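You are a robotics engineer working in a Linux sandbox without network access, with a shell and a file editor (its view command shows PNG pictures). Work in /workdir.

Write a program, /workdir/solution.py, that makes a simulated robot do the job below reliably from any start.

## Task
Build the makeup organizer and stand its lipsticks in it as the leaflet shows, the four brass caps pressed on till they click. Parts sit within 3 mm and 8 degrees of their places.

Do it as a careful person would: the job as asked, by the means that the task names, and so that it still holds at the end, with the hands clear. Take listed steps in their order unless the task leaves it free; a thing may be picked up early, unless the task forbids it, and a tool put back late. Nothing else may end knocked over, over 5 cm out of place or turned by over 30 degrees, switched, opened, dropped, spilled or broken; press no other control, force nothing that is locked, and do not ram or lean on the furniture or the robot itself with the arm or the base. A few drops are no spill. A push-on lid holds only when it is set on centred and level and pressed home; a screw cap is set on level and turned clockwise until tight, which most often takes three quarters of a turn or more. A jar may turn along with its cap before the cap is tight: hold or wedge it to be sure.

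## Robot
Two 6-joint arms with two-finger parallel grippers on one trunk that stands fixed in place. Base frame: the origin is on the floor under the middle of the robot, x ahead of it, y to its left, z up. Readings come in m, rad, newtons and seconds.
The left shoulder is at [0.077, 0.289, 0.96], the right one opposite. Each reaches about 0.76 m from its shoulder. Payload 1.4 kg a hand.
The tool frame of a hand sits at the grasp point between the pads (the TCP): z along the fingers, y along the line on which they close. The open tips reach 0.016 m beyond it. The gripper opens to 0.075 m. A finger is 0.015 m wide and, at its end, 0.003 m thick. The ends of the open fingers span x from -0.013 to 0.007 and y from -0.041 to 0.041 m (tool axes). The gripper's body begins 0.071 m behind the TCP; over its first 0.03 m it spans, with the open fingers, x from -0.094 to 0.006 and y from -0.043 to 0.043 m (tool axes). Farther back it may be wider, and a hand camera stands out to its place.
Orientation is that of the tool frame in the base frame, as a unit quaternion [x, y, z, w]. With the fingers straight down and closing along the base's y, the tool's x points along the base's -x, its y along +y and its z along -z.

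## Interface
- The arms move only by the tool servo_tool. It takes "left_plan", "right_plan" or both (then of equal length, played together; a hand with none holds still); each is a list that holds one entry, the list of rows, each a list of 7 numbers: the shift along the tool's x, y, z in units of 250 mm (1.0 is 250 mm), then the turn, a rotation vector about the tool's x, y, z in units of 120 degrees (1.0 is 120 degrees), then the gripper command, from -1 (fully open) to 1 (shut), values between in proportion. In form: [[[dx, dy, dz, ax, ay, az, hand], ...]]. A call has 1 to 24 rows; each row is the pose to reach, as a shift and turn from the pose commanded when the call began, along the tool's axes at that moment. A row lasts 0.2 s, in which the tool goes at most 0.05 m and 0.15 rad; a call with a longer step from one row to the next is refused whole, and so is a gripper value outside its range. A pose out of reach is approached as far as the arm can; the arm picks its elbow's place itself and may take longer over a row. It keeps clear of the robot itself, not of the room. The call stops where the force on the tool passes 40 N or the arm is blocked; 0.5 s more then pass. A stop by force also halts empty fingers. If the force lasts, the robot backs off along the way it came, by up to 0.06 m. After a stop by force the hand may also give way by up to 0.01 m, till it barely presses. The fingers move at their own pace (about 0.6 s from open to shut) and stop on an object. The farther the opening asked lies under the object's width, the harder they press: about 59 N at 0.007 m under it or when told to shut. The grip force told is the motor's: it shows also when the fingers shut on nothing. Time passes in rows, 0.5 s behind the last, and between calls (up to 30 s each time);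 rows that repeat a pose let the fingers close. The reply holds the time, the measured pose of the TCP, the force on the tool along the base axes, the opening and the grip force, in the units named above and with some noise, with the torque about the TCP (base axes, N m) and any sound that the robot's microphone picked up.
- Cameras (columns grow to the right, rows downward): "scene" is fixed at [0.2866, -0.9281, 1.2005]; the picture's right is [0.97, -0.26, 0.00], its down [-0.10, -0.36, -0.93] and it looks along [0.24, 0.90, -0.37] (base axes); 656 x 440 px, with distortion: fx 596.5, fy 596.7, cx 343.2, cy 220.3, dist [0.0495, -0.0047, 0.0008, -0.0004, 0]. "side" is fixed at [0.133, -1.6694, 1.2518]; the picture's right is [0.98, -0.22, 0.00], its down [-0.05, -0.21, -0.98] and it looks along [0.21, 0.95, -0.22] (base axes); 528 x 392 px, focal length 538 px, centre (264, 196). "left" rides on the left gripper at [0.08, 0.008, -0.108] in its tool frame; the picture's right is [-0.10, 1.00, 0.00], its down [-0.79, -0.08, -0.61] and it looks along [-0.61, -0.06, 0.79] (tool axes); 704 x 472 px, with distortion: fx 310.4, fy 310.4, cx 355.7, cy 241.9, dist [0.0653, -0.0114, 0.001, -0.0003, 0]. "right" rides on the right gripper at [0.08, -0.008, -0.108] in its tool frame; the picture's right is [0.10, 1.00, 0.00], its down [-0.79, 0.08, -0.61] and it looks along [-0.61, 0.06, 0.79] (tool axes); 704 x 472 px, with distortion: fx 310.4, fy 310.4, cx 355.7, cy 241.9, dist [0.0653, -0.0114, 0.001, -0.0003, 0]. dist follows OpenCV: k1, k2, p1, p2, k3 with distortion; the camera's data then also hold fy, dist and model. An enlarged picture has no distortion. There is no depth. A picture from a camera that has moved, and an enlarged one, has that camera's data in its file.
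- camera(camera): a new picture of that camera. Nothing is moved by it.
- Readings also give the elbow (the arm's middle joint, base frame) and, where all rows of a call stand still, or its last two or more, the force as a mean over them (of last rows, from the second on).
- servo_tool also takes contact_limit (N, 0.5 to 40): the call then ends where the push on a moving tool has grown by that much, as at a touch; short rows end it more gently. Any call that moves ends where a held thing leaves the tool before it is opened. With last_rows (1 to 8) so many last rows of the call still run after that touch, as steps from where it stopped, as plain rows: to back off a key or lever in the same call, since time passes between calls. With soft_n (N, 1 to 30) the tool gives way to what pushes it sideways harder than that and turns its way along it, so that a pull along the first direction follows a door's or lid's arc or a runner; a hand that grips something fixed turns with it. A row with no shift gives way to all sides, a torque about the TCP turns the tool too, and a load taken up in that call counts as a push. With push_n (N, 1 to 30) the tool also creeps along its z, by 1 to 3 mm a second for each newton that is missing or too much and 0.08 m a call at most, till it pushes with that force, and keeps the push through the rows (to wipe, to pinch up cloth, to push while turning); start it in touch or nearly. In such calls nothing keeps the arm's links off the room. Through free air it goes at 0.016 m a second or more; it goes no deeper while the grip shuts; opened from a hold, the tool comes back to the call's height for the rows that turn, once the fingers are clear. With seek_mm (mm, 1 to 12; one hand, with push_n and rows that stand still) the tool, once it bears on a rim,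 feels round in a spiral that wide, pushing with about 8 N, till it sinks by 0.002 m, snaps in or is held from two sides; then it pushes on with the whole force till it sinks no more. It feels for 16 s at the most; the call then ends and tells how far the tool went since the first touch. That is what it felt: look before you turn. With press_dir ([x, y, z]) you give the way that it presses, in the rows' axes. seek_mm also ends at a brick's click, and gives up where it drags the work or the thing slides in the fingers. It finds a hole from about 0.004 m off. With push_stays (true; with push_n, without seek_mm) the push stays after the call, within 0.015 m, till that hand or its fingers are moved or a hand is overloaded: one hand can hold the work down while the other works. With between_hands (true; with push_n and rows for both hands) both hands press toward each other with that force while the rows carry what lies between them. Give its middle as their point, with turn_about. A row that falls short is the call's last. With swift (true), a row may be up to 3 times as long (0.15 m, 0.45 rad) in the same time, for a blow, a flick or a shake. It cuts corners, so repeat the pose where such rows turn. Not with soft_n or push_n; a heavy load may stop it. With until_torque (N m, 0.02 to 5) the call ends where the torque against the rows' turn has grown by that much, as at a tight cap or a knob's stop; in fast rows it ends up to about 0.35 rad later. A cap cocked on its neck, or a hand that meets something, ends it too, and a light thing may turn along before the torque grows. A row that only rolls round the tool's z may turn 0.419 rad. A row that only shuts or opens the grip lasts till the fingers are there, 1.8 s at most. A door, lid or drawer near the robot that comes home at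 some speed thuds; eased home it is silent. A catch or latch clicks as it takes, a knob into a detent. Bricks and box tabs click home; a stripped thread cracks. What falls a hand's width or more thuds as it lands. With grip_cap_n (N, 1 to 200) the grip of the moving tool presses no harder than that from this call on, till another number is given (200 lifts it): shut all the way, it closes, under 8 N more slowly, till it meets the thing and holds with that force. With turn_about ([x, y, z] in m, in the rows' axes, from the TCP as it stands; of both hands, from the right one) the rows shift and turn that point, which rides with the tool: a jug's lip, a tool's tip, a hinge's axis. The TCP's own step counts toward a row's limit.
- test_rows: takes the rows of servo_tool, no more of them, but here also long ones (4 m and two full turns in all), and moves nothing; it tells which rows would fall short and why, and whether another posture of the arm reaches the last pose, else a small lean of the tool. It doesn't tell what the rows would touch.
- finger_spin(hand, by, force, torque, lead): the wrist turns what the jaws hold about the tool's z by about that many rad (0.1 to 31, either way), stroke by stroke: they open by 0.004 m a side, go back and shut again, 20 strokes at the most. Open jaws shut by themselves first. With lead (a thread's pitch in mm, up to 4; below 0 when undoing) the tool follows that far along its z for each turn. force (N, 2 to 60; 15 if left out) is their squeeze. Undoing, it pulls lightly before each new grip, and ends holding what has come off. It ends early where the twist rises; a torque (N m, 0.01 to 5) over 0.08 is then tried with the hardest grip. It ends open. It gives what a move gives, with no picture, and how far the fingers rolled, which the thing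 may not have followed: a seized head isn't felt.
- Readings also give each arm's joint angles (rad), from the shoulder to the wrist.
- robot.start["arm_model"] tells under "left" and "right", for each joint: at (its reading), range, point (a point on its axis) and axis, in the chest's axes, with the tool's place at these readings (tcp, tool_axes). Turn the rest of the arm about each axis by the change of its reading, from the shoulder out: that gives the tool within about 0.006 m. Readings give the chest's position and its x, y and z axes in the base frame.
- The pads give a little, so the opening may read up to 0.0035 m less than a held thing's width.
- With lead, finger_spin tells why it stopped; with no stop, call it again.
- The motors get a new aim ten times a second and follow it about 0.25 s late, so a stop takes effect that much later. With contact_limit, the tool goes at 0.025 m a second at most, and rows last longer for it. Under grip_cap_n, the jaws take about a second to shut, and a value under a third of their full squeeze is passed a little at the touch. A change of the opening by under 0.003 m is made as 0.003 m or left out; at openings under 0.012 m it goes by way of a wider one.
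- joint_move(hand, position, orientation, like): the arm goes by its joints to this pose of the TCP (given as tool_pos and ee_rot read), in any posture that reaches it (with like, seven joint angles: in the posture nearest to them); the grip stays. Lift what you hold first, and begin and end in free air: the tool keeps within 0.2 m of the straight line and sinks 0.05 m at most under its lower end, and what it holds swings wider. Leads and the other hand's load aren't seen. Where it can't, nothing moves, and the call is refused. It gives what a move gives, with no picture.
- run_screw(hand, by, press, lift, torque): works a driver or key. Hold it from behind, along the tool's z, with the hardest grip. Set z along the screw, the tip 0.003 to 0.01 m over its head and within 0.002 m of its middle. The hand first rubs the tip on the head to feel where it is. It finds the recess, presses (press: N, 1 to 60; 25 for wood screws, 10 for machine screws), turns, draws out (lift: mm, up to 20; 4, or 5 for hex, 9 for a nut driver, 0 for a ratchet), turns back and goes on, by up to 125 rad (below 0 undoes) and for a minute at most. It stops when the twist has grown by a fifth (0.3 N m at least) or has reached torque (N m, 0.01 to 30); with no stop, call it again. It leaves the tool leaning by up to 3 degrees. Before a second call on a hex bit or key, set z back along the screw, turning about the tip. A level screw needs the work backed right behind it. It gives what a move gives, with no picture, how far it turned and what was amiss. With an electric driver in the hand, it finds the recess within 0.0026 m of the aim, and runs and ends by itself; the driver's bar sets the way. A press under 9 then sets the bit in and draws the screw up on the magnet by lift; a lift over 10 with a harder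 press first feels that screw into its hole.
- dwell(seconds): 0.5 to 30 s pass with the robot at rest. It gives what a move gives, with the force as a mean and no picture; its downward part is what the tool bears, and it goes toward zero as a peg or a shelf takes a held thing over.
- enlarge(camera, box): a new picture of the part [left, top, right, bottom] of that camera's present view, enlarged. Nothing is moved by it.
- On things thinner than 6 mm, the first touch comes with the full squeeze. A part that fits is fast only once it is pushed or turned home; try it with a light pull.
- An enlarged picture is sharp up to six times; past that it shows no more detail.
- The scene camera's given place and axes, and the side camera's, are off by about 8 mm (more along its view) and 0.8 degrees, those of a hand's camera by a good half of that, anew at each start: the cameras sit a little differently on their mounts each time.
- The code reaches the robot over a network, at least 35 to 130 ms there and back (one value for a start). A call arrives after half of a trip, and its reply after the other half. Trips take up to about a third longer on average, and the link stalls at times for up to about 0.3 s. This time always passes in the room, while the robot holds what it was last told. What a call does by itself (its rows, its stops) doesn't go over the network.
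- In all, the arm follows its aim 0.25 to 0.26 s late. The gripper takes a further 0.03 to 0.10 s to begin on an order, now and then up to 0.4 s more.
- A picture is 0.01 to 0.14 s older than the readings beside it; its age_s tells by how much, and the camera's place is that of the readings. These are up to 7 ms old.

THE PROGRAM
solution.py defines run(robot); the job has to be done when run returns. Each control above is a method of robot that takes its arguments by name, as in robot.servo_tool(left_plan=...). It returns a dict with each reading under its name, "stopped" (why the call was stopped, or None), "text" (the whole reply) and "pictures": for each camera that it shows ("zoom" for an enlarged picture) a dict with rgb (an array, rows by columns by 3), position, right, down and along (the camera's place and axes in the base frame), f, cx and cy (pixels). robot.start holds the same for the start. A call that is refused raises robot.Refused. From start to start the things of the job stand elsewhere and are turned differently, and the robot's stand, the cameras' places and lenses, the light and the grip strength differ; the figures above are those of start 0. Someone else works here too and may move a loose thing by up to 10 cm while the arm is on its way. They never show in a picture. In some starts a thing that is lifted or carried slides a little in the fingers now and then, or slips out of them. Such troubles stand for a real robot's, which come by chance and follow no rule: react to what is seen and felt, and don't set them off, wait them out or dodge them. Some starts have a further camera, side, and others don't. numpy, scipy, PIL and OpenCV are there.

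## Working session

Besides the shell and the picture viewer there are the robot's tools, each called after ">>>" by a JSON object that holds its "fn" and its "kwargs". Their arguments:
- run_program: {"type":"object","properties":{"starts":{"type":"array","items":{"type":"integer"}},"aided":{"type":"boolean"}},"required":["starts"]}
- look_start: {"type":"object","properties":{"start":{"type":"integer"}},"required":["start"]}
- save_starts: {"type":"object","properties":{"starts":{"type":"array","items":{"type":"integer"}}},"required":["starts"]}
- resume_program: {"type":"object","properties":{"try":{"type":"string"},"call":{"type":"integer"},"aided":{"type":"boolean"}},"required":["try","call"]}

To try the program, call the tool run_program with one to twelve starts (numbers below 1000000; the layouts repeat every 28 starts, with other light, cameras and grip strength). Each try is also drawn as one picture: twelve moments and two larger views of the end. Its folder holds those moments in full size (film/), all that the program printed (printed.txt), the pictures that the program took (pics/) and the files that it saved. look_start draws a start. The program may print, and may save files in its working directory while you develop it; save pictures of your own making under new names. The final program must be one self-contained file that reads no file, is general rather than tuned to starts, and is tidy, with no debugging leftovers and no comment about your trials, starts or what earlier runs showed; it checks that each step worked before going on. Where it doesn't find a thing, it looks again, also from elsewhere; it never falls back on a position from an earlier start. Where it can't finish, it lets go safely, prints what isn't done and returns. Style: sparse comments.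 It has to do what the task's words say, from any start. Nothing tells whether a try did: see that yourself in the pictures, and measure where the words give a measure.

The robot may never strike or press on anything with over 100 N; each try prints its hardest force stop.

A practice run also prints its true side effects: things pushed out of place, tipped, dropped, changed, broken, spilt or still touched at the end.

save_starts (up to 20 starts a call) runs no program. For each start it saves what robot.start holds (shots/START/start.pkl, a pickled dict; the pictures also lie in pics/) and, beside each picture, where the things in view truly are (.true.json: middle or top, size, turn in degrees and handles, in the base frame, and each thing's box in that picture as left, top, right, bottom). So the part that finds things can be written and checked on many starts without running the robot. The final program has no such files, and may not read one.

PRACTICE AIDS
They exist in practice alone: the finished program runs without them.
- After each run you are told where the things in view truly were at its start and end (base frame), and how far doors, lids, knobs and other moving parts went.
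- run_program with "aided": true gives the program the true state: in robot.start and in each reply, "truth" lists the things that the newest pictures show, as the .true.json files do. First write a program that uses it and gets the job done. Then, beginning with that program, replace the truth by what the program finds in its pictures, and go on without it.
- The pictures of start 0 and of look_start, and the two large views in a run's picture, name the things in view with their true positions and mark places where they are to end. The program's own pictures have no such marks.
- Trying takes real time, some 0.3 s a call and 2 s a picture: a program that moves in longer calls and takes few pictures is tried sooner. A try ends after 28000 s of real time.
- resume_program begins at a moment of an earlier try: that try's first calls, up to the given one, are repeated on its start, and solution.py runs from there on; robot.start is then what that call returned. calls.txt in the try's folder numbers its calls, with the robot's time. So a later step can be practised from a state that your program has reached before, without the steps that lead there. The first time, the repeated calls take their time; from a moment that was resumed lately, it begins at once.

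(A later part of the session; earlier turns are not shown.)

```bash
cd /workdir; sed -n 1,330p dev/src/g_work.py
```

```text
# ---------------------------------------------------------------- the work

SURVEY = [(.33, .14, .98, -10, 0), (.5, .14, .98, -15, 18), (.5, .46, .98, 15, 18), (.33, .46, .98, 10, 0)]
SECOND_LOOKS = [(.58, .3, .99, 0, 35), (.52, .02, 1., -35, 33), (.5, .56, .98, 35, 25), (.42, .3, .94, 0, 5),
                (.38, .02, .96, -45, 10), (.6, .16, 1.02, -5, 42), (.3, .6, .97, 45, 5), (.27, .3, .95, 0, 0)]
TILES = np.array([[(x + u, y + v, TABLE) for u in (-.14, .14) for v in (-.14, .14)] for x in (.44, .7) for y in np.arange(-.52, .6, .26)])
HOMES = [(.06 + .29 * np.cos(a * DEG), .3 + .29 * np.sin(a * DEG), 1.01, a, 12) for a in (40, 60, 80, 100)]
STIRRED = {WALL: (0, 0, 0, 0, 1, 0), SHORT: (0, 0, 0, 0, 0, 2), **dict.fromkeys(LIPSTICKS, (1, 1, 0, 0, 0, 0))}
IN_HAND, PLATE_IN_HAND = np.array([[1, .15, 1, .5, 2, .5], [.7, .1, .7, .15, 1.2, .15]])
NUDGES = 20
DRAWER_PLAY = (.5, 8, .1, .1, .1, .6)
FRONT, ABOVE, ASLANT = np.array([[0, -.6, .8], [0, -.2, .98], [.4, -.45, .8]])


def station(arm, x, y, z, yaw, tilt):
    return tool_pose([x, y * arm.side, z], yaw * arm.side, tilt)


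class Builder(Planner):
    def __init__(self, robot):
        super().__init__(robot)
        self.clicked, self.drags = set(), Counter()
        self.move, self.tries, self.sought = None, Counter(), set()
        self.inspected, self.given_up, self.doubted = False, set(), None
        self.homes = [self.choose_home(arm) for arm in self.arms]

    def choose_home(self, arm):
        """The resting pose in which the arm hides least of the table from the scene camera."""
        X = np.stack(np.meshgrid(np.linspace(.38, .6, 8), np.linspace(-.25, .3, 16), TABLE + .08), -1).reshape(-1, 3)
        homes, eye = [station(arm, *home) for home in HOMES], self.fixed[0].pose()[:3, 3]
        return min(homes, key=lambda T: hidden(eye, X, [(None, *s, .01) for s in hand(T, OPEN)], arm.balls(arm.solve(T)[0])).sum())

    def go(self, arm, T):
        q, room = arm.solve(T)
        if room < -.09:
            raise Trouble(f'out of the {arm.name} arm\'s reach')
        if arm.lost:
            arm.take_command()
        arm.glide(self.route(arm, q.clip(LOW + .02, HIGH - .02)), .7 if arm.held else 1)

    def retire(self, *arms):
        for arm in arms:
            home = self.homes[self.arms.index(arm)]
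            if not arm.held and np.linalg.norm(arm.tool.pose()[:3, 3] - home[:3, 3]) > .05:
                self.go(arm, home)

    def other(self, arm):
        return self.arms[arm is self.arms[0]]

    def missing(self):
        return [b for b in self.bodies if b.parent is None and (not b.known or b.credit < 2) and b is not self.leaflet]

    def search(self, stations, enough=True):
        """Looks over the table from one place after another, till each thing has been seen twice."""
        for arm in self.arms:
            for place in stations:
                if enough and not self.missing():
                    return
                self.retire(self.other(arm))
                arm.opening = OPEN * (arm.aligned < 2)
                try:
                    self.go(arm, station(arm, *place))
                except Trouble as trouble:
                    log('   ', trouble)
                    continue
                self.scan(arm.camera)

    def comb(self):
        """Searches enlarged pictures of the scene camera, then each patch of the table that has not shown as bare."""
        for tile in TILES:
            if not all(b.known for b in self.missing()):
                self.retire(*self.arms)
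                self.scan(self.fixed[0], tile)
        for k in range(10):
            if not self.missing():
                return
            body = max(self.missing(), key=lambda b: b.known)
            blind = (self.free_ground(body)[1] > 0) & (self.swept == 0) & (GRID[..., 0] < .85)
            chart = cv2.GaussianBlur(cv2.erode(blind.astype(np.float32), np.ones((2, 2))), (0, 0), 1.5)
            point = body.pose()[:3, 3] if body.known and k % 2 == 0 else GRID.reshape(-1, 3)[chart.argmax()]
            self.swept |= length(GRID - point) < .04
            for arm, T in itertools.islice(self.viewpoints(body, point + EZ * .005), 2):
                if self.missing() and self.visit(arm, T):
                    self.scan(arm.camera)
            log('   combed', point, [(b.name, b.known) for b in self.missing()])

    def hunt(self):
        self.swept[:] = 0
        self.search(SURVEY + SECOND_LOOKS)
        self.comb()

    def survey(self):
        self.search(SURVEY, False)
        self.retire(*self.arms)
        self.scan(self.fixed[0])
        for camera in self.fixed[1:]:
            self.look(camera)
        self.find_leaflet()
        for k in range(0, len(SECOND_LOOKS), 2):
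            log('missing', [(b.name, b.known) for b in self.missing()])
            self.search(SECOND_LOOKS[k:k + 2])
            for body in self.missing():
                if k and body.shape is CAP:
                    body.known = False
        self.rack_home = self.racks[1].pose()
        self.comb()

    def confirm(self, arm, body):
        """Makes sure that the body is in its place. One that is hidden passes if its rack shows, or after a search."""
        for _ in range(2):
            view, seen = self.look(arm.camera)
            if body in seen:
                return
        if not body.known or self.gone(view, body) or body.parent not in seen and body is not self.doubted:
            self.doubted = body
            raise Trouble(f'the {body.name} is not where it was')
        log('   blind', body.name)

    def follow(self, arm, body, points=None):
        """Checks that the part is still held, and sees how it lies in the fingers. Gives the view, if it shows that."""
        if not self.move.holding():
            raise Trouble(f'the {body.name} has slipped out')
        view, seen = self.look(arm.camera, points)
        if body in seen:
            return view
        if points is not None:
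            return self.follow(arm, body)

    def approach(self, arm, body, T, opening, rise):
        """Brings the open fingers to the pose T on the body."""
        self.retire(self.other(arm))
        arm.opening, planned = opening, body.pose() @ T
        self.go(arm, lifted(body.pose() @ T, rise))
        for _ in range(2):
            self.confirm(arm, body)
            change = twist(inv(planned) @ body.pose() @ T)
            if np.linalg.norm(change[:3]) > .012 or np.linalg.norm(change[3:]) > 7 * DEG and len(body.shape.boxes):
                raise Trouble(f'the {body.name} has moved')
            arm.line(lifted(body.pose() @ T, rise - .025), strict=False)
        arm.settle(lifted(body.pose() @ T, rise - .025), PAD, 2.5 * MM)
        arm.line(body.pose() @ T, pace=.2)
        return arm.settle(body.pose() @ T, PAD, 1.5 * MM)

    def pinch(self, move):
        arm, body, grips, rack, self.move = move.arm, move.body, move.grips, self.racks[1], move
        miss = self.approach(arm, body, move.T, move.opening, grips.rise[move.row])
        self.seen, self.doubted, reply = [], None, arm.grip(0, grips.squeeze)
        log('took', body.name, 'miss %.1f gap %.1f' % (miss / MM, arm.gap / MM), reply[arm.name + '_grasp_force'])
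        if body.parent is rack:
            held, skewed = body.pose() @ move.T @ inv(move.G), abs(heading(move.T @ inv(move.G))) / DEG
            rack.shift(inv(rack.pose()) @ level(held) @ inv(level(body.pose())) @ rack.pose())
            body.shift(inv(body.pose()) @ held)
            rack.blur(ON_TABLE * (1 + skewed / 6))
            body.blur([skewed / 8, 0, 0, 0, 0, 0])
        if not move.holding():
            arm.grip(move.opening)
            raise Trouble(f'the fingers missed the {body.name}')

    def take(self, move):
        arm, body, G = move.arm, move.body, move.G_put
        self.pinch(move)
        self.done.discard(body)
        body.shift(move.G @ inv(G))
        if body.parent in self.racks:
            move.origin = Seat(body.parent, level(body.local), 9.3, (8, 8, .5, 8, 8, 3), clear=24)
        else:
            move.origin = self.seats[body] if body.parent else Seat(None, body.local.copy(), clear=24)
        body.attach(arm.tool)
        slip = PLATE_IN_HAND if body.shape in PLATES else IN_HAND
        body.blur([.7, 3, .7, 3, slip[4] * .8, 3], G)
        fixed = [1, 3, 5] if len(body.shape.boxes) else [1, 3]
        H = adjoint(inv(G)) @ body.relative(arm.tool)[1]
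        self.belief.observe(H[fixed], -twist(body.local @ G)[fixed], ((slip + .4) * np.repeat([MM, DEG], 3))[fixed])
        arm.held, arm.weight, body.play = body, move.grips.weight, (6 * slip, G)
        log('   in hand', twist(body.local @ G) / np.repeat([MM, DEG], 3))
        up = body.pose()[:3, 2] * max(.03, move.origin.mouth + .012) if move.origin.parent else EZ * .03
        arm.line(pose(up) @ arm.tool.pose(), pace=.2, strict=False)
        body.blur(slip, G)
        self.follow(arm, body)
        log('   in hand', twist(body.local @ G) / np.repeat([MM, DEG], 3))

    def offset(self, body, seat):
        """Shift and turn of the body from its seat, in the seat's axes."""
        T = inv(seat.pose()) @ body.pose()
        return twist(inv(seat.axes) @ (T if len(body.shape.boxes) else T @ spin(-heading(T))) @ seat.axes)

    def cross_check(self, camera, body, points, first):
        """Refines the body's pose with a picture from another side; True if that agrees with the first view."""
        saved = self.belief.save()
        view, seen = self.look(camera, points)
        if body in seen or self.refit(view, body, .36) and (not first or Fit(first, [body], self.blockers).run(.42)):
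            log('   cross', camera.name, body in seen)
            return True
        self.belief.restore(saved)
        return False

    def second_view(self, body, points, first=None):
        """Cross-checks with the fixed cameras to which the points show."""
        def shown(camera):
            others, balls = self.blockers()
            inside = (abs(camera.plain.project(apply(inv(camera.pose()), points)) / camera.plain.c - 1) < .9).all(1)
            return (inside > hidden(camera.pose()[:3, 3], points, [o for o in others if o[0] is not body], balls)).mean()

        cameras = sorted(self.fixed, key=lambda c: -shown(c) - .2 * (c is self.fixed[0]))
        return any(self.cross_check(camera, body, points, first) for camera in cameras if shown(camera) > .2)

    def helper_view(self, arm, body, points, first):
        """Cross-checks with the other hand's camera, from the side of the fingers."""
        helper, sides = self.other(arm), unit(np.outer([1, -1], arm.tool.pose()[:3, 1]) + .8 * EZ)
        for _, T in itertools.islice(self.viewpoints(body, body.pose()[:3, 3] + EZ * 3 * MM, sides), 2):
            if self.visit(helper, T) and self.cross_check(helper.camera, body, points, first):
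                break
        self.retire(helper)

    def visit(self, arm, T):
        """Takes the open hand to a viewpoint, if there is a route."""
        self.retire(self.other(arm))
        arm.opening = OPEN
        try:
            self.go(arm, T)
        except Trouble as trouble:
            log('   ', trouble)
            return False
        return True

    def keep_in_sight(self, arm, body):
        """Makes sure that the base or the deck has not gone from its place."""
        for camera in (arm.camera, *self.fixed):
            if {body, body.parent} & set(self.seen):
                return
            view, seen = self.look(camera)
            if not {body, body.parent} & set(seen) and self.gone(view, body) and not self.refit(view, self.base, .36):
                raise Trouble(f'the {body.name} is not where it was')

    def line_up(self, fitting):
        """Brings the held part before its seat by sight."""
        arm, body, seat = fitting.arm, fitting.body, fitting.seat
        for k in range(3):
            miss = fitting.state() - fitting.aim
            if length(miss[:2]) > .045 or length(miss[3:]) > 25 * DEG:
                raise Trouble(f'the {body.name} is not before its place')
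            arm.line(fitting.tool(fitting.aim), pace=.2, strict=False)
            if seat.parent:
                body.blur(body.play[0] / (3 if fitting.attempt and not k else 15), body.play[1])
                low = body.shape.hull * [1, 1, .5]
                points = np.vstack([apply(body.pose(), low), apply(seat.poses()[-1], low * 1.2)])
                first = self.follow(arm, body, points)
                log('   watch', self.offset(body, seat) / np.repeat([MM, DEG], 3), 'sd', body.spread(seat.parent))
                sure = self.second_view(body, points, first)
                if not k and (fitting.attempt or not sure and body.shape in PLATES):
                    log('   fixed', self.offset(body, seat) / np.repeat([MM, DEG], 3), 'sd', body.spread(seat.parent))
                    self.helper_view(arm, body, points, first)
                log('   scene', self.offset(body, seat) / np.repeat([MM, DEG], 3), 'sd', body.spread(seat.parent))
            if length((fitting.state() - fitting.aim)[:2]) < (2.5 + 2 * k) * MM:
                break
        arm.settle(fitting.tool(fitting.aim), fitting.foot, .8 * MM, 3)

    def insert(self, arm, body, seat):
        for attempt in range(4):
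            fitting = Fitting(arm, body, seat, attempt)
            self.line_up(fitting)
            if fitting.run():
                return
            self.base.blur(ON_TABLE * 1.5)
        raise Trouble(f'the {body.name} did not go in')

    def press(self, arm, cap, seat):
        """Pushes the held cap down its rod, harder and harder, till it clicks."""
        for force in (4, 7, 10, 13, 16, 20, 24):
            if 'snap' in self.sounds or 'click' in self.sounds:
                return self.clicked.add(cap)
            try:
                arm.play([arm.solve(seat.pose() @ inv(cap.local))[0]] * (6 if arm.lost else 3), -EZ * force, cap.local[:3, 3], free=False)
            except Stopped as stop:
                log('   ', stop)
            log('   press', force, self.offset(cap, seat) / np.repeat([MM, DEG], 3), self.sounds)
        raise Trouble('the cap did not click')

    def let_go(self, move):
        """Opens the fingers as far as there is room, and leaves the part to come to rest in its seat."""
        arm, body, seat, grips = move.arm, move.body, move.seat, move.grips
        arm.relax()
        gaps = np.minimum(grips.release[move.row] + np.arange(4) * 3 * MM, OPEN)
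        tools = lifted(arm.tool.pose(), np.repeat([0, .01, .02], len(gaps)))
        room = distances(hand(tools, np.tile(gaps, 3)), self.obstacles(None, [body])[:-1], ROOM).reshape(-1, len(gaps)).min(0)
        arm.held, arm.weight = None, 0.
        body.attach(seat.parent)
        arm.grip(gaps[np.minimum(room, (gaps - grips.width[move.row]) / 2).argmax()])
        miss = twist(inv(seat.poses()[-1] @ seat.axes) @ body.pose() @ seat.axes)
        body.blur([1, 1, 1 + abs(miss[2]) / MM, 2, 2, 2], seat.axes)
        H = adjoint(inv(seat.axes)) @ body.relative(seat.parent)[1]
        self.belief.observe(H, -miss, seat.play * np.repeat([MM, DEG], 3))
        body.play = np.array([3, 3, 3, 4, 4, 4] if seat.parent else LOOSE), seat.axes
        self.base.blur(ON_TABLE * .7)
        for other in self.done:
            other.blur(STIRRED.get(other.shape, 0))
        arm.rise(grips.rise[move.row])

    def carry_out(self, move):
        """Makes the move, or the first of those that clear its way."""
        if move.in_way:
            return self.set_aside(move.in_way, move.body, move.ground())
        self.take(move)
        self.reserved.pop(move.body, None)
        self.put_down(move)

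    def put_down(self, move):
        arm, body, seat = move.arm, move.body, move.seat
        self.go(arm, seat.poses()[0] @ inv(body.local))
        body.blur(body.play[0] / 15, body.play[1])
        self.follow(arm, body)
        if seat.parent:
            self.keep_in_sight(arm, seat.parent)
        self.sounds = ''
        self.tries[body] += 1
        self.insert(arm, body, seat)
        if body.shape is CAP and seat.parent:
            self.press(arm, body, seat)
        self.let_go(move)
        if body not in self.clicked and body not in self.look(arm.camera)[1]:
            self.look_for(body)
        log('placed', body.name, self.offset(body, seat) / np.repeat([MM, DEG], 3))
        for part in self.done - set(self.drawers) | {body}:
            self.check(part)
        if body.parent is self.seats[body].parent and body not in self.done and body.shape is not DRAWER:
            body.shift(pose(EZ * max(-self.offset(body, seat)[2], 0)))
            body.blur(2)
            self.inspect([body], body.shape.centre, ASLANT)
```

```bash
cd /workdir; sed -n 330,672p dev/src/g_work.py
```

```text
            self.inspect([body], body.shape.centre, ASLANT)

    def set_aside(self, things, owner, ground):
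        """Moves one of the things off the patches of ground that the owner needs."""
        self.reserved[owner], moves = ground, []
        self.waiting.append(owner)
        for body in things:
            try:
                moves.append(self.plan(body, True))
            except Trouble:
                continue
            if not moves[-1].in_way:
                break
        if not moves:
            raise Trouble(f'no room for the {things[0].name}')
        self.carry_out(moves[-1])

    def push_in(self, drawer):
        """Pushes a drawer home by its knob, with the fingers shut; False if no arm can."""
        seat = self.seats[drawer]
        out = self.offset(drawer, seat)[2] / MM
        way = Seat(self.base, seat.T @ mm(0, 0, -1.2), way=[(0, -out - 13, 40), (0, -out - 13, 0), (0, 0, 0)])
        options = [(arm, *self.assess(arm, drawer, way, KNOB_PUSH)) for arm in self.arms]
        arm, cost, in_way = min(options, key=lambda option: option[1].min())
        if not np.isfinite(cost.min()):
            return False
        row = cost.argmin()
        G = KNOB_PUSH.T[row, 0]
        log('push', arm.name, 'tilt %.0f' % (np.arccos(-G[2, 2]) / DEG), 'cost %.1f' % cost.min(), in_way[row, 0])
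        if in_way[row, 0]:
            self.set_aside(in_way[row, 0], drawer, [apply(T @ G, PALM.hull) for T in way.poses()])
            return True
        self.move = Move(arm, drawer, row, G, G, 0)
        self.approach(arm, self.base, way.T @ way.way[2] @ G, 0, .04)
        for depth, force in ((-5, .5), (3, min(2 + .7 * self.tries[drawer, 'push'], 3.5))):
            arm.line(way.pose() @ mm(0, depth, 0) @ G, pace=.1, push=way.pose()[:3, 1] * force, point=PAD, free=False, strict=False)
            log('   pushed', twist(inv(way.pose()) @ arm.tool.pose() @ inv(G)) / np.repeat([MM, DEG], 3))
        self.tries[drawer, 'push'] += 1
        left = np.clip(-(inv(way.pose()) @ arm.tool.pose() @ inv(G))[1, 3], 0, out * MM)
        drawer.put(self.base, way.T @ pose(-EY * left), np.multiply(DRAWER_PLAY, [1, .4, 1, 1, 1, 1]))
        drawer.play = DRAWER_PLAY, I4
        self.base.blur(ON_TABLE * 2)
        arm.line(way.pose() @ pose(-EY * (left + .015)) @ G, way.pose() @ pose([0, -left - .02, .045]) @ G, pace=.25, strict=False)
        self.inspect([drawer], KNOB[0], FRONT)
        if drawer not in self.done:
            raise Trouble('the drawer is not shut')
        return True

    def inspect(self, parts, spot, side, looks=1):
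        """Looks at a spot on each of the seated parts from about that side of the organizer, and judges them anew."""
        point, sightings = np.mean([apply(b.pose(), spot) for b in parts], 0), Counter()
        for arm, T in itertools.islice(self.viewpoints(parts[0], point, [self.base.pose()[:3, :3] @ side]), looks + 2):
            if self.visit(arm, T):
                view, seen = self.look(arm.camera)
                sightings.update(seen)
                for part in [b for b in parts if not sightings[b] and b.shape is not DRAWER and self.gone(view, b)]:
                    self.look_for(part)
                    sightings[part] = looks
                if all(sightings[b] >= looks for b in parts if b.shape in (DRAWER, SHORT, *LIPSTICKS)):
                    break
        for part in parts:
            if sightings[part]:
                self.check(part)
            log('   inspected', part.name, sightings[part], part in self.done, self.offset(part, self.seats[part]) / np.repeat([MM, DEG], 3), part.spread(part.parent))

    def inspect_drawers(self):
        drawers = [b for b in self.drawers if b in self.done - self.given_up]
        for drawer in drawers:
            drawer.blur(np.multiply(DRAWER_PLAY, [1, .5, 1, 1, 1, 1]))
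            drawer.play = DRAWER_PLAY, I4
        if drawers:
            self.inspect(drawers, KNOB[0], FRONT)

    def make_site(self, urgent=()):
        """One move toward having the base where the arms can work on it; False if none is needed."""
        bother = 2 + 3 * self.drags[self.base] - 6 * self.tries[frozenset(urgent)] * bool(urgent)
        move, path = self.plan_site(bother, urgent) or (None, self.base.pose()[None])
        self.tries[frozenset(urgent)] += not move
        if not move and len(self.family(self.base)) == 1:
            return False
        in_way = self.shut_in(path[-1]) + list(move.in_way if move else ())
        if in_way:
            ground = [apply(path, BASE.hull).reshape(-1, 3), apply(path[-1], WORKSPACE)]
            self.set_aside(in_way, self.base, ground + (move.ground() if move else []))
        elif move:
            self.drag(self.base, move, path, 4.5 + .8 * sum(GRIPS[b.shape].weight for b in self.family(self.base)[1:]))
            self.inspect_drawers()
        self.sited = not in_way and not move
        return not self.sited

    def shift_rack(self, wanted):
        """One move toward having the mirror's rack where the wanted thing can be taken; False if none helps."""
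        rack = self.racks[1]
        near = np.linalg.norm(wanted.pose()[:2, 3] - rack.pose()[:2, 3]) < .25
        if self.mirror.parent is not rack or not near or self.ease(wanted) < 6.5 + self.drags[rack]:
            return False
        move, path = self.plan_rack(wanted) or (None, None)
        if move and move.in_way:
            swept = apply(path @ inv(rack.pose()) @ self.mirror.pose(), MIRROR.hull * [1, 25, 1])
            self.set_aside(move.in_way, rack, [swept.reshape(-1, 3)] + move.ground())
        elif move:
            self.drag(rack, move, path, 1)
        return bool(move)

    def drag(self, thing, move, path, force):
        """Slides the base or a rack along the path, by itself or by a part that stands in it."""
        arm = move.arm
        self.pinch(move)
        tool, way = inv(thing.pose()) @ arm.tool.pose(), unit(path[-1, :3, 3] - path[-2, :3, 3])
        thing.attach(arm.tool)
        try:
            arm.line(*path[1:] @ tool, pace=.15, strict=False, push=(way - EZ / 3) * force, point=PAD, free=False)
            log('dragged', thing.name, twist(inv(path[-1]) @ thing.pose()) / np.repeat([MM, DEG], 3))
            if move.body is self.mirror:
                T = self.mirror.pose()
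                arm.line(level(T) @ AWAY @ inv(T) @ arm.tool.pose(), pace=.2, strict=False, free=False)
                self.mirror.put(thing, level(self.mirror.local) @ AWAY, IN_SLOT)
            arm.relax()
        finally:
            T = level(thing.pose())
            thing.put(None, lifted(T, path[0, 2, 3] - T[2, 3]), [6, 6, 3, .5, .5, 4])
            for part in self.family(thing)[1:]:
                part.blur(*part.play or [IN_SLOT])
            arm.grip(move.opening)
            arm.rise(move.grips.rise[move.row])
        self.reserved = {}
        self.drags[thing] += 1
        if not set(self.look(arm.camera)[1]) & {thing, self.deck if self.deck.parent is thing else None}:
            self.look_for(thing)
        self.look(self.fixed[0])
        log('now at', thing.pose()[:3, 3], heading(thing.pose()) / DEG)

    def check(self, body):
        """Counts a part as done while it is seen in its seat."""
        seat = self.seats[body]
        d, leeway = self.offset(body, seat), np.clip(.25 * (self.tries[body] - 1) + .5 * (body in self.done), 0, .5)
        aside = length(d[:2]) + abs(d[5]) * LEAD_IN.get(body.shape, [0])[0] / 2 + .3 * MM * (body.shape in LIPSTICKS)
        fits = aside < (2.3 + leeway) * MM and abs(d[2]) < (1.9 + leeway) * MM and abs(d[3:]).max() < (6 + 2 * leeway) * DEG
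        if body.shape is DRAWER:
            fits = d[2] < min(.8 + .4 * self.tries[body, 'push'] + leeway, 2.4) * MM
        if body.known and body.parent is seat.parent and fits and (body.shape is not CAP or body in self.clicked):
            self.reserved = self.reserved if body in self.done else {}
            self.done.add(body)
            body.play = (np.multiply(STIRRED[body.shape], 3), I4) if body.shape in STIRRED else None
        elif body.shape in (*STIRRED, DRAWER) and body not in self.given_up and not (body.shape is WALL and self.deck in self.done):
            self.done.discard(body)

    def nudge_rack(self):
        """Pushes the mirror's empty rack a step back toward where it first stood."""
        rack = self.racks[1]
        nudge = self.plan_nudge()
        self.tries[rack] += 1 if nudge else NUDGES
        if not nudge:
            return
        arm, tools, after = nudge[0], *(inv(rack.pose()) @ T for T in nudge[1:])
        self.approach(arm, rack, tools[1], 0, .04)
        arm.line(*rack.pose() @ tools[2:], pace=.12, free=False, strict=False)
        back = between(*rack.pose() @ tools[[3, 1]], [.3, .4])
        log('nudge', arm.name, twist(after)[[0, 1, 5]] / [MM, MM, DEG])
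        before = rack.pose()
        rack.shift(after)
        rack.blur(ON_TABLE * 6)
        arm.line(back[0], lifted(back[1], .05), pace=.2, strict=False)
        self.look_for(rack)
        log('nudged', twist(inv(before) @ rack.pose())[[0, 1, 5]] / [MM, MM, DEG], self.astray(rack.pose()))

    def pairings(self, todo):
        """Parts and the like parts whose seats they could take, in the order in which to try them."""
        if len(todo) == 1:
            return [(todo[0], todo[0])]
        take = {b: np.array([self.assess(arm, b)[0].min(1) for arm in self.arms]) for b in todo}
        put = {b: np.array([self.assess(arm, b, self.seats[b])[0].min(1) for arm in self.arms]) for b in todo}
        loose = [b for b in todo if b not in self.family(self.base)]
        cost = {(a, b): min((take[a] + put[b]).min(), 30 if a.shape in PLATES else take[a].min() + put[b].min() + 5)
                for a in todo for b in todo if a is b or a.shape is b.shape and a in loose and b in loose}
        if todo[0].shape is WALL and loose:
            # Each wall narrows the way to the next seats, so the hardest goes first.
            seats = min(itertools.permutations(loose), key=lambda seats: sum(cost[pair] for pair in zip(loose, seats)))
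            cost.update({pair: -cost[pair] for pair in zip(loose, seats) if cost[pair] < 12})
        return sorted(cost, key=lambda pair: cost[pair] - 3 * (pair[0] is self.lipsticks[1]))

    def advance(self, todo):
        """One move toward the seats of the parts of a step."""
        if not self.sited and self.deck.parent is None and self.make_site():
            return
        for body in todo:
            if body.shape in HALF_TURNS and body.parent is None and body.sense < 25 and self.tries[body, 'ends'] < 3:
                return self.tell_ends(body)
            if body.shape is DRAWER and body.parent is self.base:
                if not self.push_in(body) and not self.make_site([body]):
                    raise Trouble('no way to push the drawer in')
                return
        pairs = self.pairings(todo)
        if self.shift_rack(pairs[0][0]):
            return
        for body, owner in pairs[:4]:
            self.seats[body], self.seats[owner] = self.seats[owner], self.seats[body]
            try:
                move = self.plan(body)
            except Trouble:
                self.seats[body], self.seats[owner] = self.seats[owner], self.seats[body]
                continue
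            return self.carry_out(move)
        hopeless = all(b.parent is None and self.takes(b, self.family(self.base)).min() == np.inf for b in todo)
        if hopeless or not self.make_site(todo):
            raise Trouble(f'no way to move the {todo[0].name}')

    def look_for(self, body):
        """Looks at the body's last place from several sides, and then all over the table."""
        gone = not body.known
        for arm, T in itertools.islice(self.viewpoints(body, apply(body.pose(), body.shape.centre * [1, 1, 1.6])), 3):
            if self.visit(arm, T):
                view, seen = self.look(arm.camera)
                gone = not body.known or self.gone(view, body)
                if body in seen or gone and body.parent is None and self.find(view, body):
                    return
        if body.parent and not gone:
            return
        self.lose(body)
        self.hunt()

    def tell_ends(self, body):
        """Looks at the body from both ends till it is plain which is which."""
        self.tries[body, 'ends'] += 1
        sides = unit(np.outer([1, -1], body.pose()[:3, 1 + (body.shape in LYING)]) + 1.5 * EZ)
        for arm, T in itertools.islice(self.viewpoints(body, apply(body.pose(), body.shape.centre), sides), 3):
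            if body.sense < 40 and self.visit(arm, T):
                self.look(arm.camera)

    def lose(self, body):
        body.attach(None)
        body.rests = [I4, LYING[body.shape]] if body.shape in LYING else [I4]
        self.done.discard(body)
        for b in self.family(body):
            b.known = False

    def unload(self, move):
        """Gets rid of a part that didn't arrive: into its seat after all, back where it was, or down on the spot."""
        arm, body, way = move.arm, move.body, move.seat.poses()
        move.returns += 1
        if np.linalg.norm(body.pose()[:3, 3] - way[-1, :3, 3]) < np.linalg.norm(way[0, :3, 3] - way[-1, :3, 3]):
            arm.line(*way[[len(way) - 3, 0]] @ inv(body.local), pace=.15, strict=False, free=False)
        for camera in (arm.camera, self.fixed[0]):
            self.scan(camera)
        if move.returns > 4:
            T = level(body.pose()) if body.pose()[2, 2] > .7 else body.pose()
            move.seat = Seat(None, lifted(T, TABLE - apply(T, body.shape.hull)[:, 2].min()))
            Fitting(arm, body, move.seat, 0).advance(2, MM, -3 * MM)
            return self.let_go(move)
        if move.returns > 1 + (body.shape in PLATES) or not self.base.known:
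            move.seat = move.origin
        self.put_down(move)

    def recover(self):
        """Frees the hand after a move that went wrong, and finds out where the part is."""
        move, arm, body = self.move, self.move.arm, self.move.body
        self.failed.append((arm, body, move.row))
        if arm.lost:
            arm.take_command()
        if arm.held and move.holding():
            self.unload(move)
        elif arm.held:
            arm.held, arm.weight = None, 0.
            self.lose(body)
            self.look_for(body)
        elif body not in self.seen:
            self.look_for(body)
        if body in self.seats:
            self.check(body)

    def todo(self):
        return next(filter(None, ([b for b in step if b not in self.done] for step in self.steps)), [])

    def next_move(self):
        """False once nothing is left to do."""
        lost, todo, rack = {b for b in self.bodies if not b.known and b.parent is None}, self.todo(), self.racks[1]
        self.waiting, self.future, self.ignored = [], [], []
        if self.rack_home is None:
            self.survey()
        elif self.move:
            self.recover()
        elif lost - self.sought or any(not b.known for b in todo + [self.base]):
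            self.sought = lost
            for body in lost:
                self.lose(body)
            self.hunt()
            if any(not b.known for b in self.todo() + [self.base]):
                raise Trouble('a part is not to be found')
        elif todo:
            self.sought, self.inspected = self.sought & lost, False
            self.advance(todo)
        elif rack.known and self.astray(rack.pose()) > .88 and self.tries[rack] < NUDGES:
            self.nudge_rack()
        elif not self.inspected:
            self.inspect_drawers()
            for lipstick in self.lipsticks:
                lipstick.blur(STIRRED[lipstick.shape])
            self.inspect([*self.lipsticks, *self.shorts, self.long, self.cup, self.mirror], EZ * .04, ABOVE, 2)
            self.inspected = True
        else:
            return False
        self.move = None
        return True

    def work(self):
        """Makes move after move, as long as they lead somewhere."""
        stalled = most = 0
        while stalled < 120:
            try:
                if not self.next_move():
                    return
                checkpoint(self)
                stalled += 1
            except Exception as trouble:
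                print('Trouble:', trouble)
                log('TROUBLE', trouble, '' if isinstance(trouble, Trouble) else __import__('traceback').format_exc())
                stalled, self.reserved = stalled + 4, {}
            if len(self.done) > most:
                stalled, most = 0, len(self.done)
            if stalled > 28 and not self.move:
                # The rest goes on without a part that is lost, that can't be moved or that stands in its seat badly.
                spare = [b for b in self.todo() if b.shape not in (WALL, DECK)]
                left = {b for b in spare if b.parent is self.seats[b].parent or not b.known} or set(spare[:stalled > 80])
                if left:
                    log('GIVE UP', [b.name for b in left])
                    self.given_up |= left
                    self.done |= left
                    stalled = 0

    def finish(self):
        """Sets down whatever is still held, clears the hands and tells what isn't done."""
        for arm in self.arms:
            try:
                if arm.held:
                    self.move.returns = 9
                    self.recover()
                self.retire(arm)
            except Exception as trouble:
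                print('Trouble:', trouble)
        left = [b.name for b in self.seats if b not in self.done - self.given_up]
        print('Not done: ' + ', '.join(left) if left else 'The organizer is built.')
        if self.rack_home is not None and self.astray(self.racks[1].pose()) > 1:
            print("Not done: the mirror's rack is not back in its place.")
```

```bash
cd /workdir; cat dev/src/e_scene.py; cat dev/mkfinal.py; cat dev/dryall.sh
```

```text
# ---------------------------------------------------------------- the table and what is on it

ON_TABLE = np.array([1, 1, 0, 0, 0, 1])
IN_SLOT = (.4, 1, .2, .3, 1, .4)
LEANING = turn(EX * -30 * DEG)
HALF_TURNS = {BASE: spin(np.pi), DECK: spin(np.pi), DRAWER: mm(0, 15.2, 0) @ spin(np.pi),
              **{shape: pose(2 * shape.centre) @ turn(EY * np.pi) for shape in LYING}}
KNOB = np.array([[0, -58, 23], [4, -58, 23], [-4, -58, 23], [0, -58, 27], [0, -58, 19]]) * MM
CELL = 5 * MM
GRID = np.stack(np.meshgrid(np.arange(.1, 1.05, CELL), np.arange(-1, 1, CELL), TABLE), -1)[:, :, 0]


def cells(P):
    return np.rint((P[..., :2] - GRID[0, 0, :2]) / CELL).clip(0, np.array(GRID.shape[1::-1]) - 1).astype(np.int32)


class Scene:
    def __init__(self, robot):
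        self.robot, self.belief, self.arms, self.bodies = robot, Belief(), [], []
        self.arms = [Arm(self, name) for name in ('left', 'right')]
        self.fixed = [Camera(self.belief, None, picture_pose(picture), [10, 10, 18, .9, .9, .9], name, picture)
                      for name, picture in robot.start['pictures'].items() if name in ('scene', 'side')]
        self.belief.anchor([arm.links[0] for arm in self.arms] + self.fixed, ON_TABLE)
        self.base, self.deck = self.add('base', BASE), self.add('deck', DECK)
        self.drawers = [self.add('drawer', DRAWER) for _ in range(2)]
        self.leaflet = self.add('leaflet', LEAFLET)
        self.racks = [self.add('wall rack', WALL_RACK), self.add('mirror rack', MIRROR_RACK)]
        self.walls = [self.add('wall', WALL, self.racks[0], x) for x in (0, 45, 90)]
        self.shorts = [self.add('short divider', SHORT, self.racks[0], x) for x in (130, 170)]
        self.long, self.mirror = self.add('long divider', LONG, self.racks[1], 0), self.add('mirror', MIRROR, self.racks[1], 40)
        self.cup = self.add('cup', CUP)
        self.lipsticks = [self.add(shape.colour + ' lipstick', shape) for shape in LIPSTICKS]
        self.caps = [self.add('cap', CAP) for _ in range(4)]
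        self.bare, self.swept = np.zeros((2, *GRID.shape[:2]), np.uint8)
        self.glimpses, self.seen, self.sounds = [], [], ''

    def add(self, name, shape, rack=None, x=0):
        body = Body(self.belief, name, shape)
        if rack:
            across = spin(-90 * DEG * (shape.high[0] > shape.high[1]))
            body.put(rack, mm(x, 0, 5) @ across, IN_SLOT, inv(across) @ mm(0, 0, 5))
            body.play = (1, 3, .3, .5, 5, 1), inv(across)
        self.bodies.append(body)
        return body

    def family(self, body):
        return [body] + [b for child in self.bodies if child.parent is body for b in self.family(child)]

    def call(self, name, **arguments):
        reply = getattr(self.robot, name)(**arguments)
        self.sounds += str(reply.get('heard', ''))
        if 'left_tool_pos' in reply:
            for arm in self.arms:
                arm.read(reply)
        return reply

    def shoot(self, camera, points=None):
        """A picture; enlarged about the points, if any."""
        if points is None:
            picture = self.call('camera', camera=camera.name)['pictures'][camera.name]
        else:
            plain = camera.plain
            u, size = plain.project(apply(inv(camera.pose()), points)), np.array([plain.w, plain.h])
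            half = size / 2 * np.clip(((np.ptp(u, axis=0) + 30) / size).max(), .3 if camera.parent else .18, 1)
            middle = ((u.max(0) + u.min(0)) / 2).clip(half, size - half)
            box = np.r_[middle - half, middle + half].round().astype(int).tolist()
            picture = self.call('enlarge', camera=camera.name, box=box)['pictures']['zoom']
        for arm in self.arms:
            if arm.camera is camera:
                arm.note(arm.ideal_ik(picture_pose(picture) @ inv(arm.mount))[0])
        view = View(picture, camera)
        if len(camera.samples) < 4 and points is None:
            grid = np.stack(np.meshgrid(np.linspace(.36, .74, 30), np.linspace(-.5, .6, 60), TABLE), -1).reshape(-1, 3)
            grid = grid[~hidden(camera.pose()[:3, 3], grid, *self.blockers())]
            rgb = view.at(view.image * view.valid[..., None], view.project(apply(inv(camera.pose()), grid)))
            camera.samples.append(rgb[rgb.min(1) > 10])
            rgb = np.vstack(camera.samples)
            if len(rgb) > 30:
                blue = rgb[:, 2] / rgb[:, 0]
                camera.table_colour = np.median(rgb[blue > .93 * np.percentile(blue, 75)], axis=0)
        return view

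    def blockers(self):
        others = [(b, b.shape, b.pose(), .7 * MM) for b in self.bodies if b.known] + [(None, PEDESTAL, I4, 5 * MM)]
        for arm in self.arms:
            others += [(arm.fingers, shape, T, MM) for shape, T in hand(arm.tool.pose(), arm.gap)]
        return others, np.vstack([arm.balls(arm.q) for arm in self.arms])

    def open_pixels(self, view):
        """Mask of the pixels that nothing known accounts for."""
        others, balls = self.blockers()
        eye = view.camera.pose()[:3, 3]
        arms = [(BALL, pose(b)) for b in balls if np.linalg.norm(b - eye) > .2]
        return view.valid > view.cover([(shape, T) for _, shape, T, _ in others] + arms, 4)

    def guesses(self, view, body, free, rest):
        """Poses on the table at which the body and what it carries would fill a patch of their colours."""
        family, back = self.family(body), inv(view.camera.pose())
        places = [rest @ inv(body.pose()) @ b.pose() for b in family]
        inner = [apply(T, b.shape.inner[:12 + 48 // len(family)]) for b, T in zip(family, places)]
        hull = np.vstack([apply(T, b.shape.bulk) for b, T in zip(family, places)])
        hull = hull[ConvexHull(hull).vertices]
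        hull, centre, size = hull[thin(len(hull), 24)], np.vstack(inner).mean(0), np.linalg.norm(np.vstack(inner).std(0))
        likes = [view.like(b.shape.colour) * free for b in family]
        fills = [(like - .8 * view.like('table') - .3) * free for like in likes]
        around = np.max(likes, axis=0) / min(len(family), 2) + (1 - view.like('table')) * free * (.8 if body.shape is CAP else .1)
        turns = rest is not I4 or len(body.shape.boxes) > 0
        count, Z = 6000 // len(family) if turns else 600, np.zeros((0, 3))
        for like, points in zip(likes, inner):
            u = np.argwhere(cv2.blur(like, (3, 3)) > .6)[:, ::-1]
            if len(u):
                yaw = RANDOM.uniform(-np.pi, np.pi, count) * turns
                point = points[RANDOM.integers(len(points), size=count)]
                P = view.ground(u[RANDOM.integers(len(u), size=count)], TABLE + point[:, 2:])
                Z = np.r_[Z, np.c_[(P - np.einsum('nij,nj->ni', spin(yaw)[:, :3, :3], point - centre))[:, :2], yaw]]
        rose = spin(np.arange(16) * 22.5 * DEG)[:, :2, 0]

        def placed(Z):
            return pose(np.c_[Z[:, :2], np.full(len(Z), TABLE)]) @ spin(Z[:, 2]) @ pose(-centre * [1, 1, 0])

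        def best(Z, margin, most):
            Z = Z[(Z[:, 0] > .2) & (Z[:, 0] < .9) & (abs(Z[:, 1]) < .85)]
            T, kept = back @ placed(Z), []
            rim = view.project(apply(T, hull))
            rim = np.take_along_axis(rim, (rim @ rose.T).argmax(1)[..., None], 1)
            rim = np.concatenate([rim + margin * rose, (rim + np.roll(rim, 1, 1)) / 2 + margin * unit(rose + np.roll(rose, 1, 0))], 1)
            values = np.hstack([view.at(fill, view.project(apply(T, points))) for fill, points in zip(fills, inner)])
            score = values.mean(1) / np.maximum((values != 0).mean(1), .6) / .7 - view.at(around, rim).mean(1)
            while len(kept) < most and score.max(initial=0) > .05:
                z = Z[score.argmax()]
                kept.append([*z, score.max()])
                score[(np.linalg.norm(Z[:, :2] - z[:2], axis=1) < size) & (abs(wrap(Z[:, 2] - z[2])) < 40 * DEG)] = -9
            return np.reshape(kept, (-1, 4))

        Z = best(Z, 5, 10)
        for share in (.2, .1, .04):
            noise = RANDOM.normal(size=(120, 1, 3)) * share * [size, size, turns] * (np.arange(120) > 0)[:, None, None]
            Z = best((Z[:, :3] + noise).reshape(-1, 3), 3, 8)
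        return [(z[3], T @ rest) for z, T in zip(Z, placed(Z)) if z[3] > max(.3, .7 * Z[0, 3])]

    def find(self, view, body, rest=I4):
        """Looks for a body anywhere on the table, standing or in the given pose of rest."""
        family = self.family(body)
        before, saved, results = (body.parent, body.known), self.belief.save(), []
        for b in family:
            b.known = False
        guesses = self.guesses(view, body, self.open_pixels(view), rest)
        for b in family:
            b.known = True
        for score, T in guesses[:4]:
            self.belief.restore(saved)
            body.put(None, T, [100, 100, .2, .1, .1, 60 * (rest is not I4 or len(body.shape.boxes) > 0)], inv(rest))
            fit = Fit(view, family, self.blockers)
            found = fit.run(.58, 8) and fit.evidence > min(body.shape.radius * (700 if len(body.shape.boxes) else 400 if rest is I4 else 300) + 2, 45)
            log('   guess', body.name, round(score, 2), T[:2, 3], round(heading(T) / DEG), found, round(fit.quality, 2), fit.count, round(fit.evidence))
            if found:
                results.append((fit.evidence * score, self.belief.save()))
        self.belief.restore(max(results, key=lambda r: r[0])[1] if results else saved)
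        if results:
            body.sense, body.credit, body.play = 99 * (body.shape in LYING and rest is I4), 1, (LOOSE, inv(rest))
            self.check_sense(view, body)
        else:
            body.parent = before[0]
            for b in family:
                b.known = before[1]
        return bool(results)

    def knob_evidence(self, view, drawer):
        X, eye, (others, balls) = apply(drawer.pose(), KNOB), view.camera.pose()[:3, 3], self.blockers()
        X = X[~hidden(eye, X, [o for o in others if o[0] is not drawer] + [(drawer, DRAWER_BLOCK, drawer.pose(), MM)], balls)]
        chart = (view.like('gold') - .5 * view.like('pink') - .5 * view.like('table')) * view.valid
        return 8 * view.at(chart, view.project(apply(inv(view.camera.pose()), X))).sum()

    def check_sense(self, view, body):
        """Weighs a loose body's pose against the one turned half round, which looks much the same."""
        if body.shape not in HALF_TURNS or body.parent or body.sense > 60:
            return
        saved, evidence = self.belief.save(), []
        for T in (I4, HALF_TURNS[body.shape]):
            body.shift(T)
            if body.shape is DRAWER:
                evidence.append(self.knob_evidence(view, body) * (1 if view.camera.parent else .3))
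            else:
                body.blur(ON_TABLE, body.play[1])
                fit = Fit(view, [body], self.blockers)
                fit.run()
                evidence.append(fit.evidence)
            self.belief.restore(saved)
        body.sense += evidence[0] - evidence[1]
        log('   sense', body.name, np.round(evidence), round(body.sense))
        if body.sense < 0:
            body.shift(HALF_TURNS[body.shape])
            body.blur(ON_TABLE, body.play[1])
            body.sense *= -1

    def refit(self, view, body, quality):
        """Fits a body that may have moved; True if it then matches clearly better."""
        saved, results = self.belief.save(), []
        for _ in range(3):
            body.blur(*body.play)
            fit = Fit(view, [b for b in self.family(body) if b.known], self.blockers)
            if fit.run(max(.42, quality + .08)):
                results.append((fit.evidence, self.belief.save()))
            self.belief.restore(saved)
            if fit.quality > .62:
                break
        if results:
            self.belief.restore(max(results, key=lambda r: r[0])[1])
        return bool(results)

    def gone(self, view, body):
        """Whether something else shows where the body should be."""
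        X = apply(body.pose(), body.shape.inner[:60])
        others, balls = self.blockers()
        X = X[~hidden(view.camera.pose()[:3, 3], X, [o for o in others if o[0] not in self.family(body)], balls)]
        u = view.project(apply(inv(view.camera.pose()), X))
        if body.shape not in LYING:
            return view.at(view.like('table') * view.valid, u).sum() > 14
        charts = [view.like(colour) for colour in ('table', 'wood', 'white')]
        charts += [view.like(shape.colour) - view.like(body.shape.colour) for shape in LIPSTICKS]
        return view.at(np.max(charts, 0) * view.valid, u).sum() > 22

    def look(self, camera, points=None):
        """Takes a picture and fits what is known to it. Gives the view and the bodies that were confirmed."""
        view = self.shoot(camera, points)
        self.seen = self.digest(view)
        return view, self.seen

    def digest(self, view):
        camera = view.camera
        for arm in self.arms:
            if arm.camera is camera and arm.aligned < 2 and arm.gap > .074:
                arm.aligned += bool(Fit(view, [arm.fingers], lambda: ([], np.zeros((0, 3)))).run(.6))
                log('  fingers', arm.aligned, twist(inv(arm.mount) @ camera.local) / np.repeat([MM, DEG], 3))
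        C = np.array([apply(inv(camera.pose()) @ b.pose(), b.shape.centre) for b in self.bodies])
        shown = [b for b, c, u in zip(self.bodies, C, view.project(C)) if b.known and c[2] > 0 and b is not self.leaflet
                 and (abs(u - [view.w / 2, view.h / 2]) < np.array([view.w, view.h]) / 2 + b.shape.radius / c[2] * view.f).all()]
        saved, fit = self.belief.save(), Fit(view, shown, self.blockers)
        if not shown or not fit.run(0):
            return []
        log('  look', camera.name, ' '.join('%s %.2f/%d' % (b.name[:8], q, n) for b, q, n in zip(shown, fit.qualities, fit.amounts) if n))
        quality, amount = dict(zip(shown, fit.qualities)), dict(zip(shown, fit.amounts))
        for body in shown:
            family = [b for b in self.family(body) if b in shown]
            quality[body] = max(quality[body], sum(quality[b] * amount[b] for b in family) / (sum(amount[b] for b in family) + 1e-9))
        seen = [b for b in shown if quality[b] > .5 and amount[b] > 6]
        missed = [b for b in shown if quality[b] <= .5 and amount[b] > 10]
        if missed:
            self.belief.restore(saved)
            if seen and not Fit(view, seen, self.blockers).run():
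                seen = []
        for body in missed if camera.parent else ():
            # A small loose thing of which little shows is easily drawn onto its neighbour.
            small = body.parent is None and body.shape in (CAP, *LIPSTICKS)
            if body.known and body.play and amount[body] > 16 + 14 * small and self.refit(view, body, max(quality[body], .5 * small)):
                seen.append(body)
                log('   refit', body.name)
            elif self.gone(view, body):
                body.credit -= body.parent is None
                log('   missed', body.name, body.credit)
                if body.credit <= 0 and body.parent is None:
                    for b in self.family(body):
                        b.known = False
            elif quality[body] > .36 and amount[body] > 40 and Fit(view, [body], self.blockers).run(.36):
                seen.append(body)
                log('   faint', body.name)
        for body in seen:
            body.credit = min(body.credit + 1, 2)
            self.check_sense(view, body)
        for a, b in itertools.permutations([b for b in self.caps + self.lipsticks if b.known], 2):
            apart = length((a.pose() - b.pose())[:3, 3]) > a.shape.high[0] + b.shape.high[0] - 3 * MM
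            if not apart and b.parent is None and (a.known or a.shape is not CAP):
                b.known = False
        return [b for b in seen if b.known]

    def scan(self, camera, points=None):
        """Looks, and searches the picture for whatever is missing."""
        view = self.look(camera, points)[0]
        for body in self.bodies:
            for rest in body.rests:
                if not body.known and body.parent is None and body is not self.leaflet:
                    self.find(view, body, rest)
        if not self.leaflet.known:
            self.glimpses.append((view, inv(camera.pose()), self.open_pixels(view) * (view.like('paper') - view.like('table') - .15)))
        if camera.parent:
            bare = view.at(view.like('table') * view.valid, view.project(apply(inv(camera.pose()), GRID))) > .6
            self.bare, self.swept = self.bare | bare, self.swept | bare
        view.maps = {}
        return view

    def find_leaflet(self):
        """The pose at which the leaflet covers its print, and no more, in all pictures so far."""
        x, z = (a.ravel() for a in np.meshgrid(np.linspace(-.22, .22, 12), np.linspace(-.02, .3, 9)))
        points, inside = apply(LEANING, np.c_[x, 0 * x, z]), (abs(x) < .2) & (z > 0)
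        points[:, 2] = points[:, 2].clip(0)
        Z = RANDOM.uniform([.55, -.35, -130 * DEG], [.92, .5, -50 * DEG], (3000, 3))
        for size in (.03, .015, .006, 0):
            T = pose(np.c_[Z[:, :2], np.full(len(Z), TABLE + .005)]) @ spin(Z[:, 2])
            score = sum(view.at(chart, view.project(apply(back @ T, points))) @ (2. * inside - 1)
                        for view, back, chart in self.glimpses)
            best = np.argsort(-score)[:12]
            Z = np.vstack([Z[best], (Z[best] + RANDOM.normal(size=(50, 12, 3)) * size * [1, 1, 4]).reshape(-1, 3)])
        log('leaflet', Z[0], score.max())
        # The outline then settles on the edges between the sheet and whatever is not white.
        Z, points = Z[:1], apply(LEANING, np.c_[x, 0 * x, z].clip([-.2, 0, 0], [.2, 0, .3])[~inside])
        outward = apply(LEANING, np.c_[np.sign(x) * (abs(x) > .2), 0 * x, -1. * (z < 0)][~inside])
        for size in (.03, .02, .01, .005, .003):
            Z = np.vstack([Z, (Z + RANDOM.normal(size=(600 // len(Z), len(Z), 3)) * size * [.5, 1, 3]).reshape(-1, 3)])
            T = pose(np.c_[Z[:, :2], np.full(len(Z), TABLE + .005)]) @ spin(Z[:, 2])
            score = sum(np.sign(d) * view.at(view.image[..., 0] * (chart != 0), view.project(apply(back @ T, points - outward * d))).sum(1)
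                        for view, back, chart in self.glimpses for d in (-.012, -.005, .005, .012))
            Z = Z[np.argsort(-score)[:10]]
        self.leaflet.put(None, T[score.argmax()] @ LEANING, 0)
        self.leaflet.known, self.glimpses = True, []
        log('leaflet', Z[0], score.max())

    def table_mask(self):
        count, labels, sizes, _ = cv2.connectedComponentsWithStats(cv2.morphologyEx(self.bare, cv2.MORPH_OPEN, np.ones((5, 5))))
        mask = np.zeros_like(self.bare)
        if count > 1:
            inside = np.argwhere(labels == 1 + sizes[1:, cv2.CC_STAT_AREA].argmax())[:, ::-1]
            cv2.fillConvexPoly(mask, cv2.convexHull(inside.astype(np.int32)), 1)
        return cv2.erode(mask, np.ones((7, 7))) > 0
import glob,re,ast,sys
s=''.join(open(p).read() for p in sorted(glob.glob('/workdir/dev/src/*.py')))
s=''.join(l for l in s.splitlines(True) if not re.match(r'\s*(log|checkpoint)\(',l))
for a,b in [
 ("except Trouble as trouble:\n                    continue","except Trouble:\n                    continue"),
 ("except Trouble as trouble:\n            return False","except Trouble:\n            return False"),
 ("except Stopped as stop:\n","except Stopped:\n                pass\n"),
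 ("        miss = self.approach(arm, body, move.T","        self.approach(arm, body, move.T"),
 ("        self.seen, self.doubted, reply = [], None, arm.grip(0, grips.squeeze)\n","        self.seen, self.doubted = [], None\n        arm.grip(0, grips.squeeze)\n"),
 ("        return arm.settle(body.pose() @ T, PAD, 1.5 * MM)","        arm.settle(body.pose() @ T, PAD, 1.5 * MM)"),
 ("            if miss < tolerance or k == tries:\n                return miss\n","            if miss < tolerance:\n                return\n"),
 ("        for k in range(tries + 1):\n            now","        for _ in range(tries):\n            now"),
 ("        before = rack.pose()\n",""),
 ]:
    assert a in s,a
    s=s.replace(a,b)
s=s.rstrip()+'''


def run(robot):
    cv2.setNumThreads(1)
    builder = Builder(robot)
    builder.work()
    builder.finish()
'''
s=re.sub(r'\n{4,}','\n\n\n',s)
tree=ast.parse(s)
for f in ast.walk(tree):
    if isinstance(f,ast.FunctionDef):
        st={n.id for n in ast.walk(f) if isinstance(n,ast.Name) and isinstance(n.ctx,ast.Store)}|{a.arg for a in f.args.args}
        ld={n.id for n in ast.walk(f) if isinstance(n,ast.Name) and isinstance(n.ctx,ast.Load)}
        if st-ld-{'_','self'}: print('unused in',f.name,st-ld-{'_','self'})
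words=re.findall(r'\w+',s)
for n in ast.walk(tree):
    if isinstance(n,(ast.FunctionDef,ast.ClassDef)) and words.count(n.name)<2 and n.name!='run': print('unused def',n.name)
    if isinstance(n,ast.Name) and n.id.isupper() and words.count(n.id)<2: print('unused const',n.id)
at={n.attr for n in ast.walk(tree) if isinstance(n,ast.Attribute) and isinstance(n.ctx,ast.Store)}-{n.attr for n in ast.walk(tree) if isinstance(n,ast.Attribute) and isinstance(n.ctx,ast.Load)}
print('attrs never read',at)
assert not re.search(r'(?<![.\w])(log|checkpoint|open)\(',s)
open(sys.argv[1] if len(sys.argv)>1 else '/tmp/final.py','w').write(s); print(len(s.splitlines()),'lines, longest',max(map(len,s.splitlines())))
# dryall.sh "starts a" "starts b" flags
export OMP_NUM_THREADS=1 OPENBLAS_NUM_THREADS=1; cd /workdir
python dev/dry.py $1 $3 > /tmp/o1 2>&1 & python dev/dry.py $2 $3 > /tmp/o2 2>&1; wait
```

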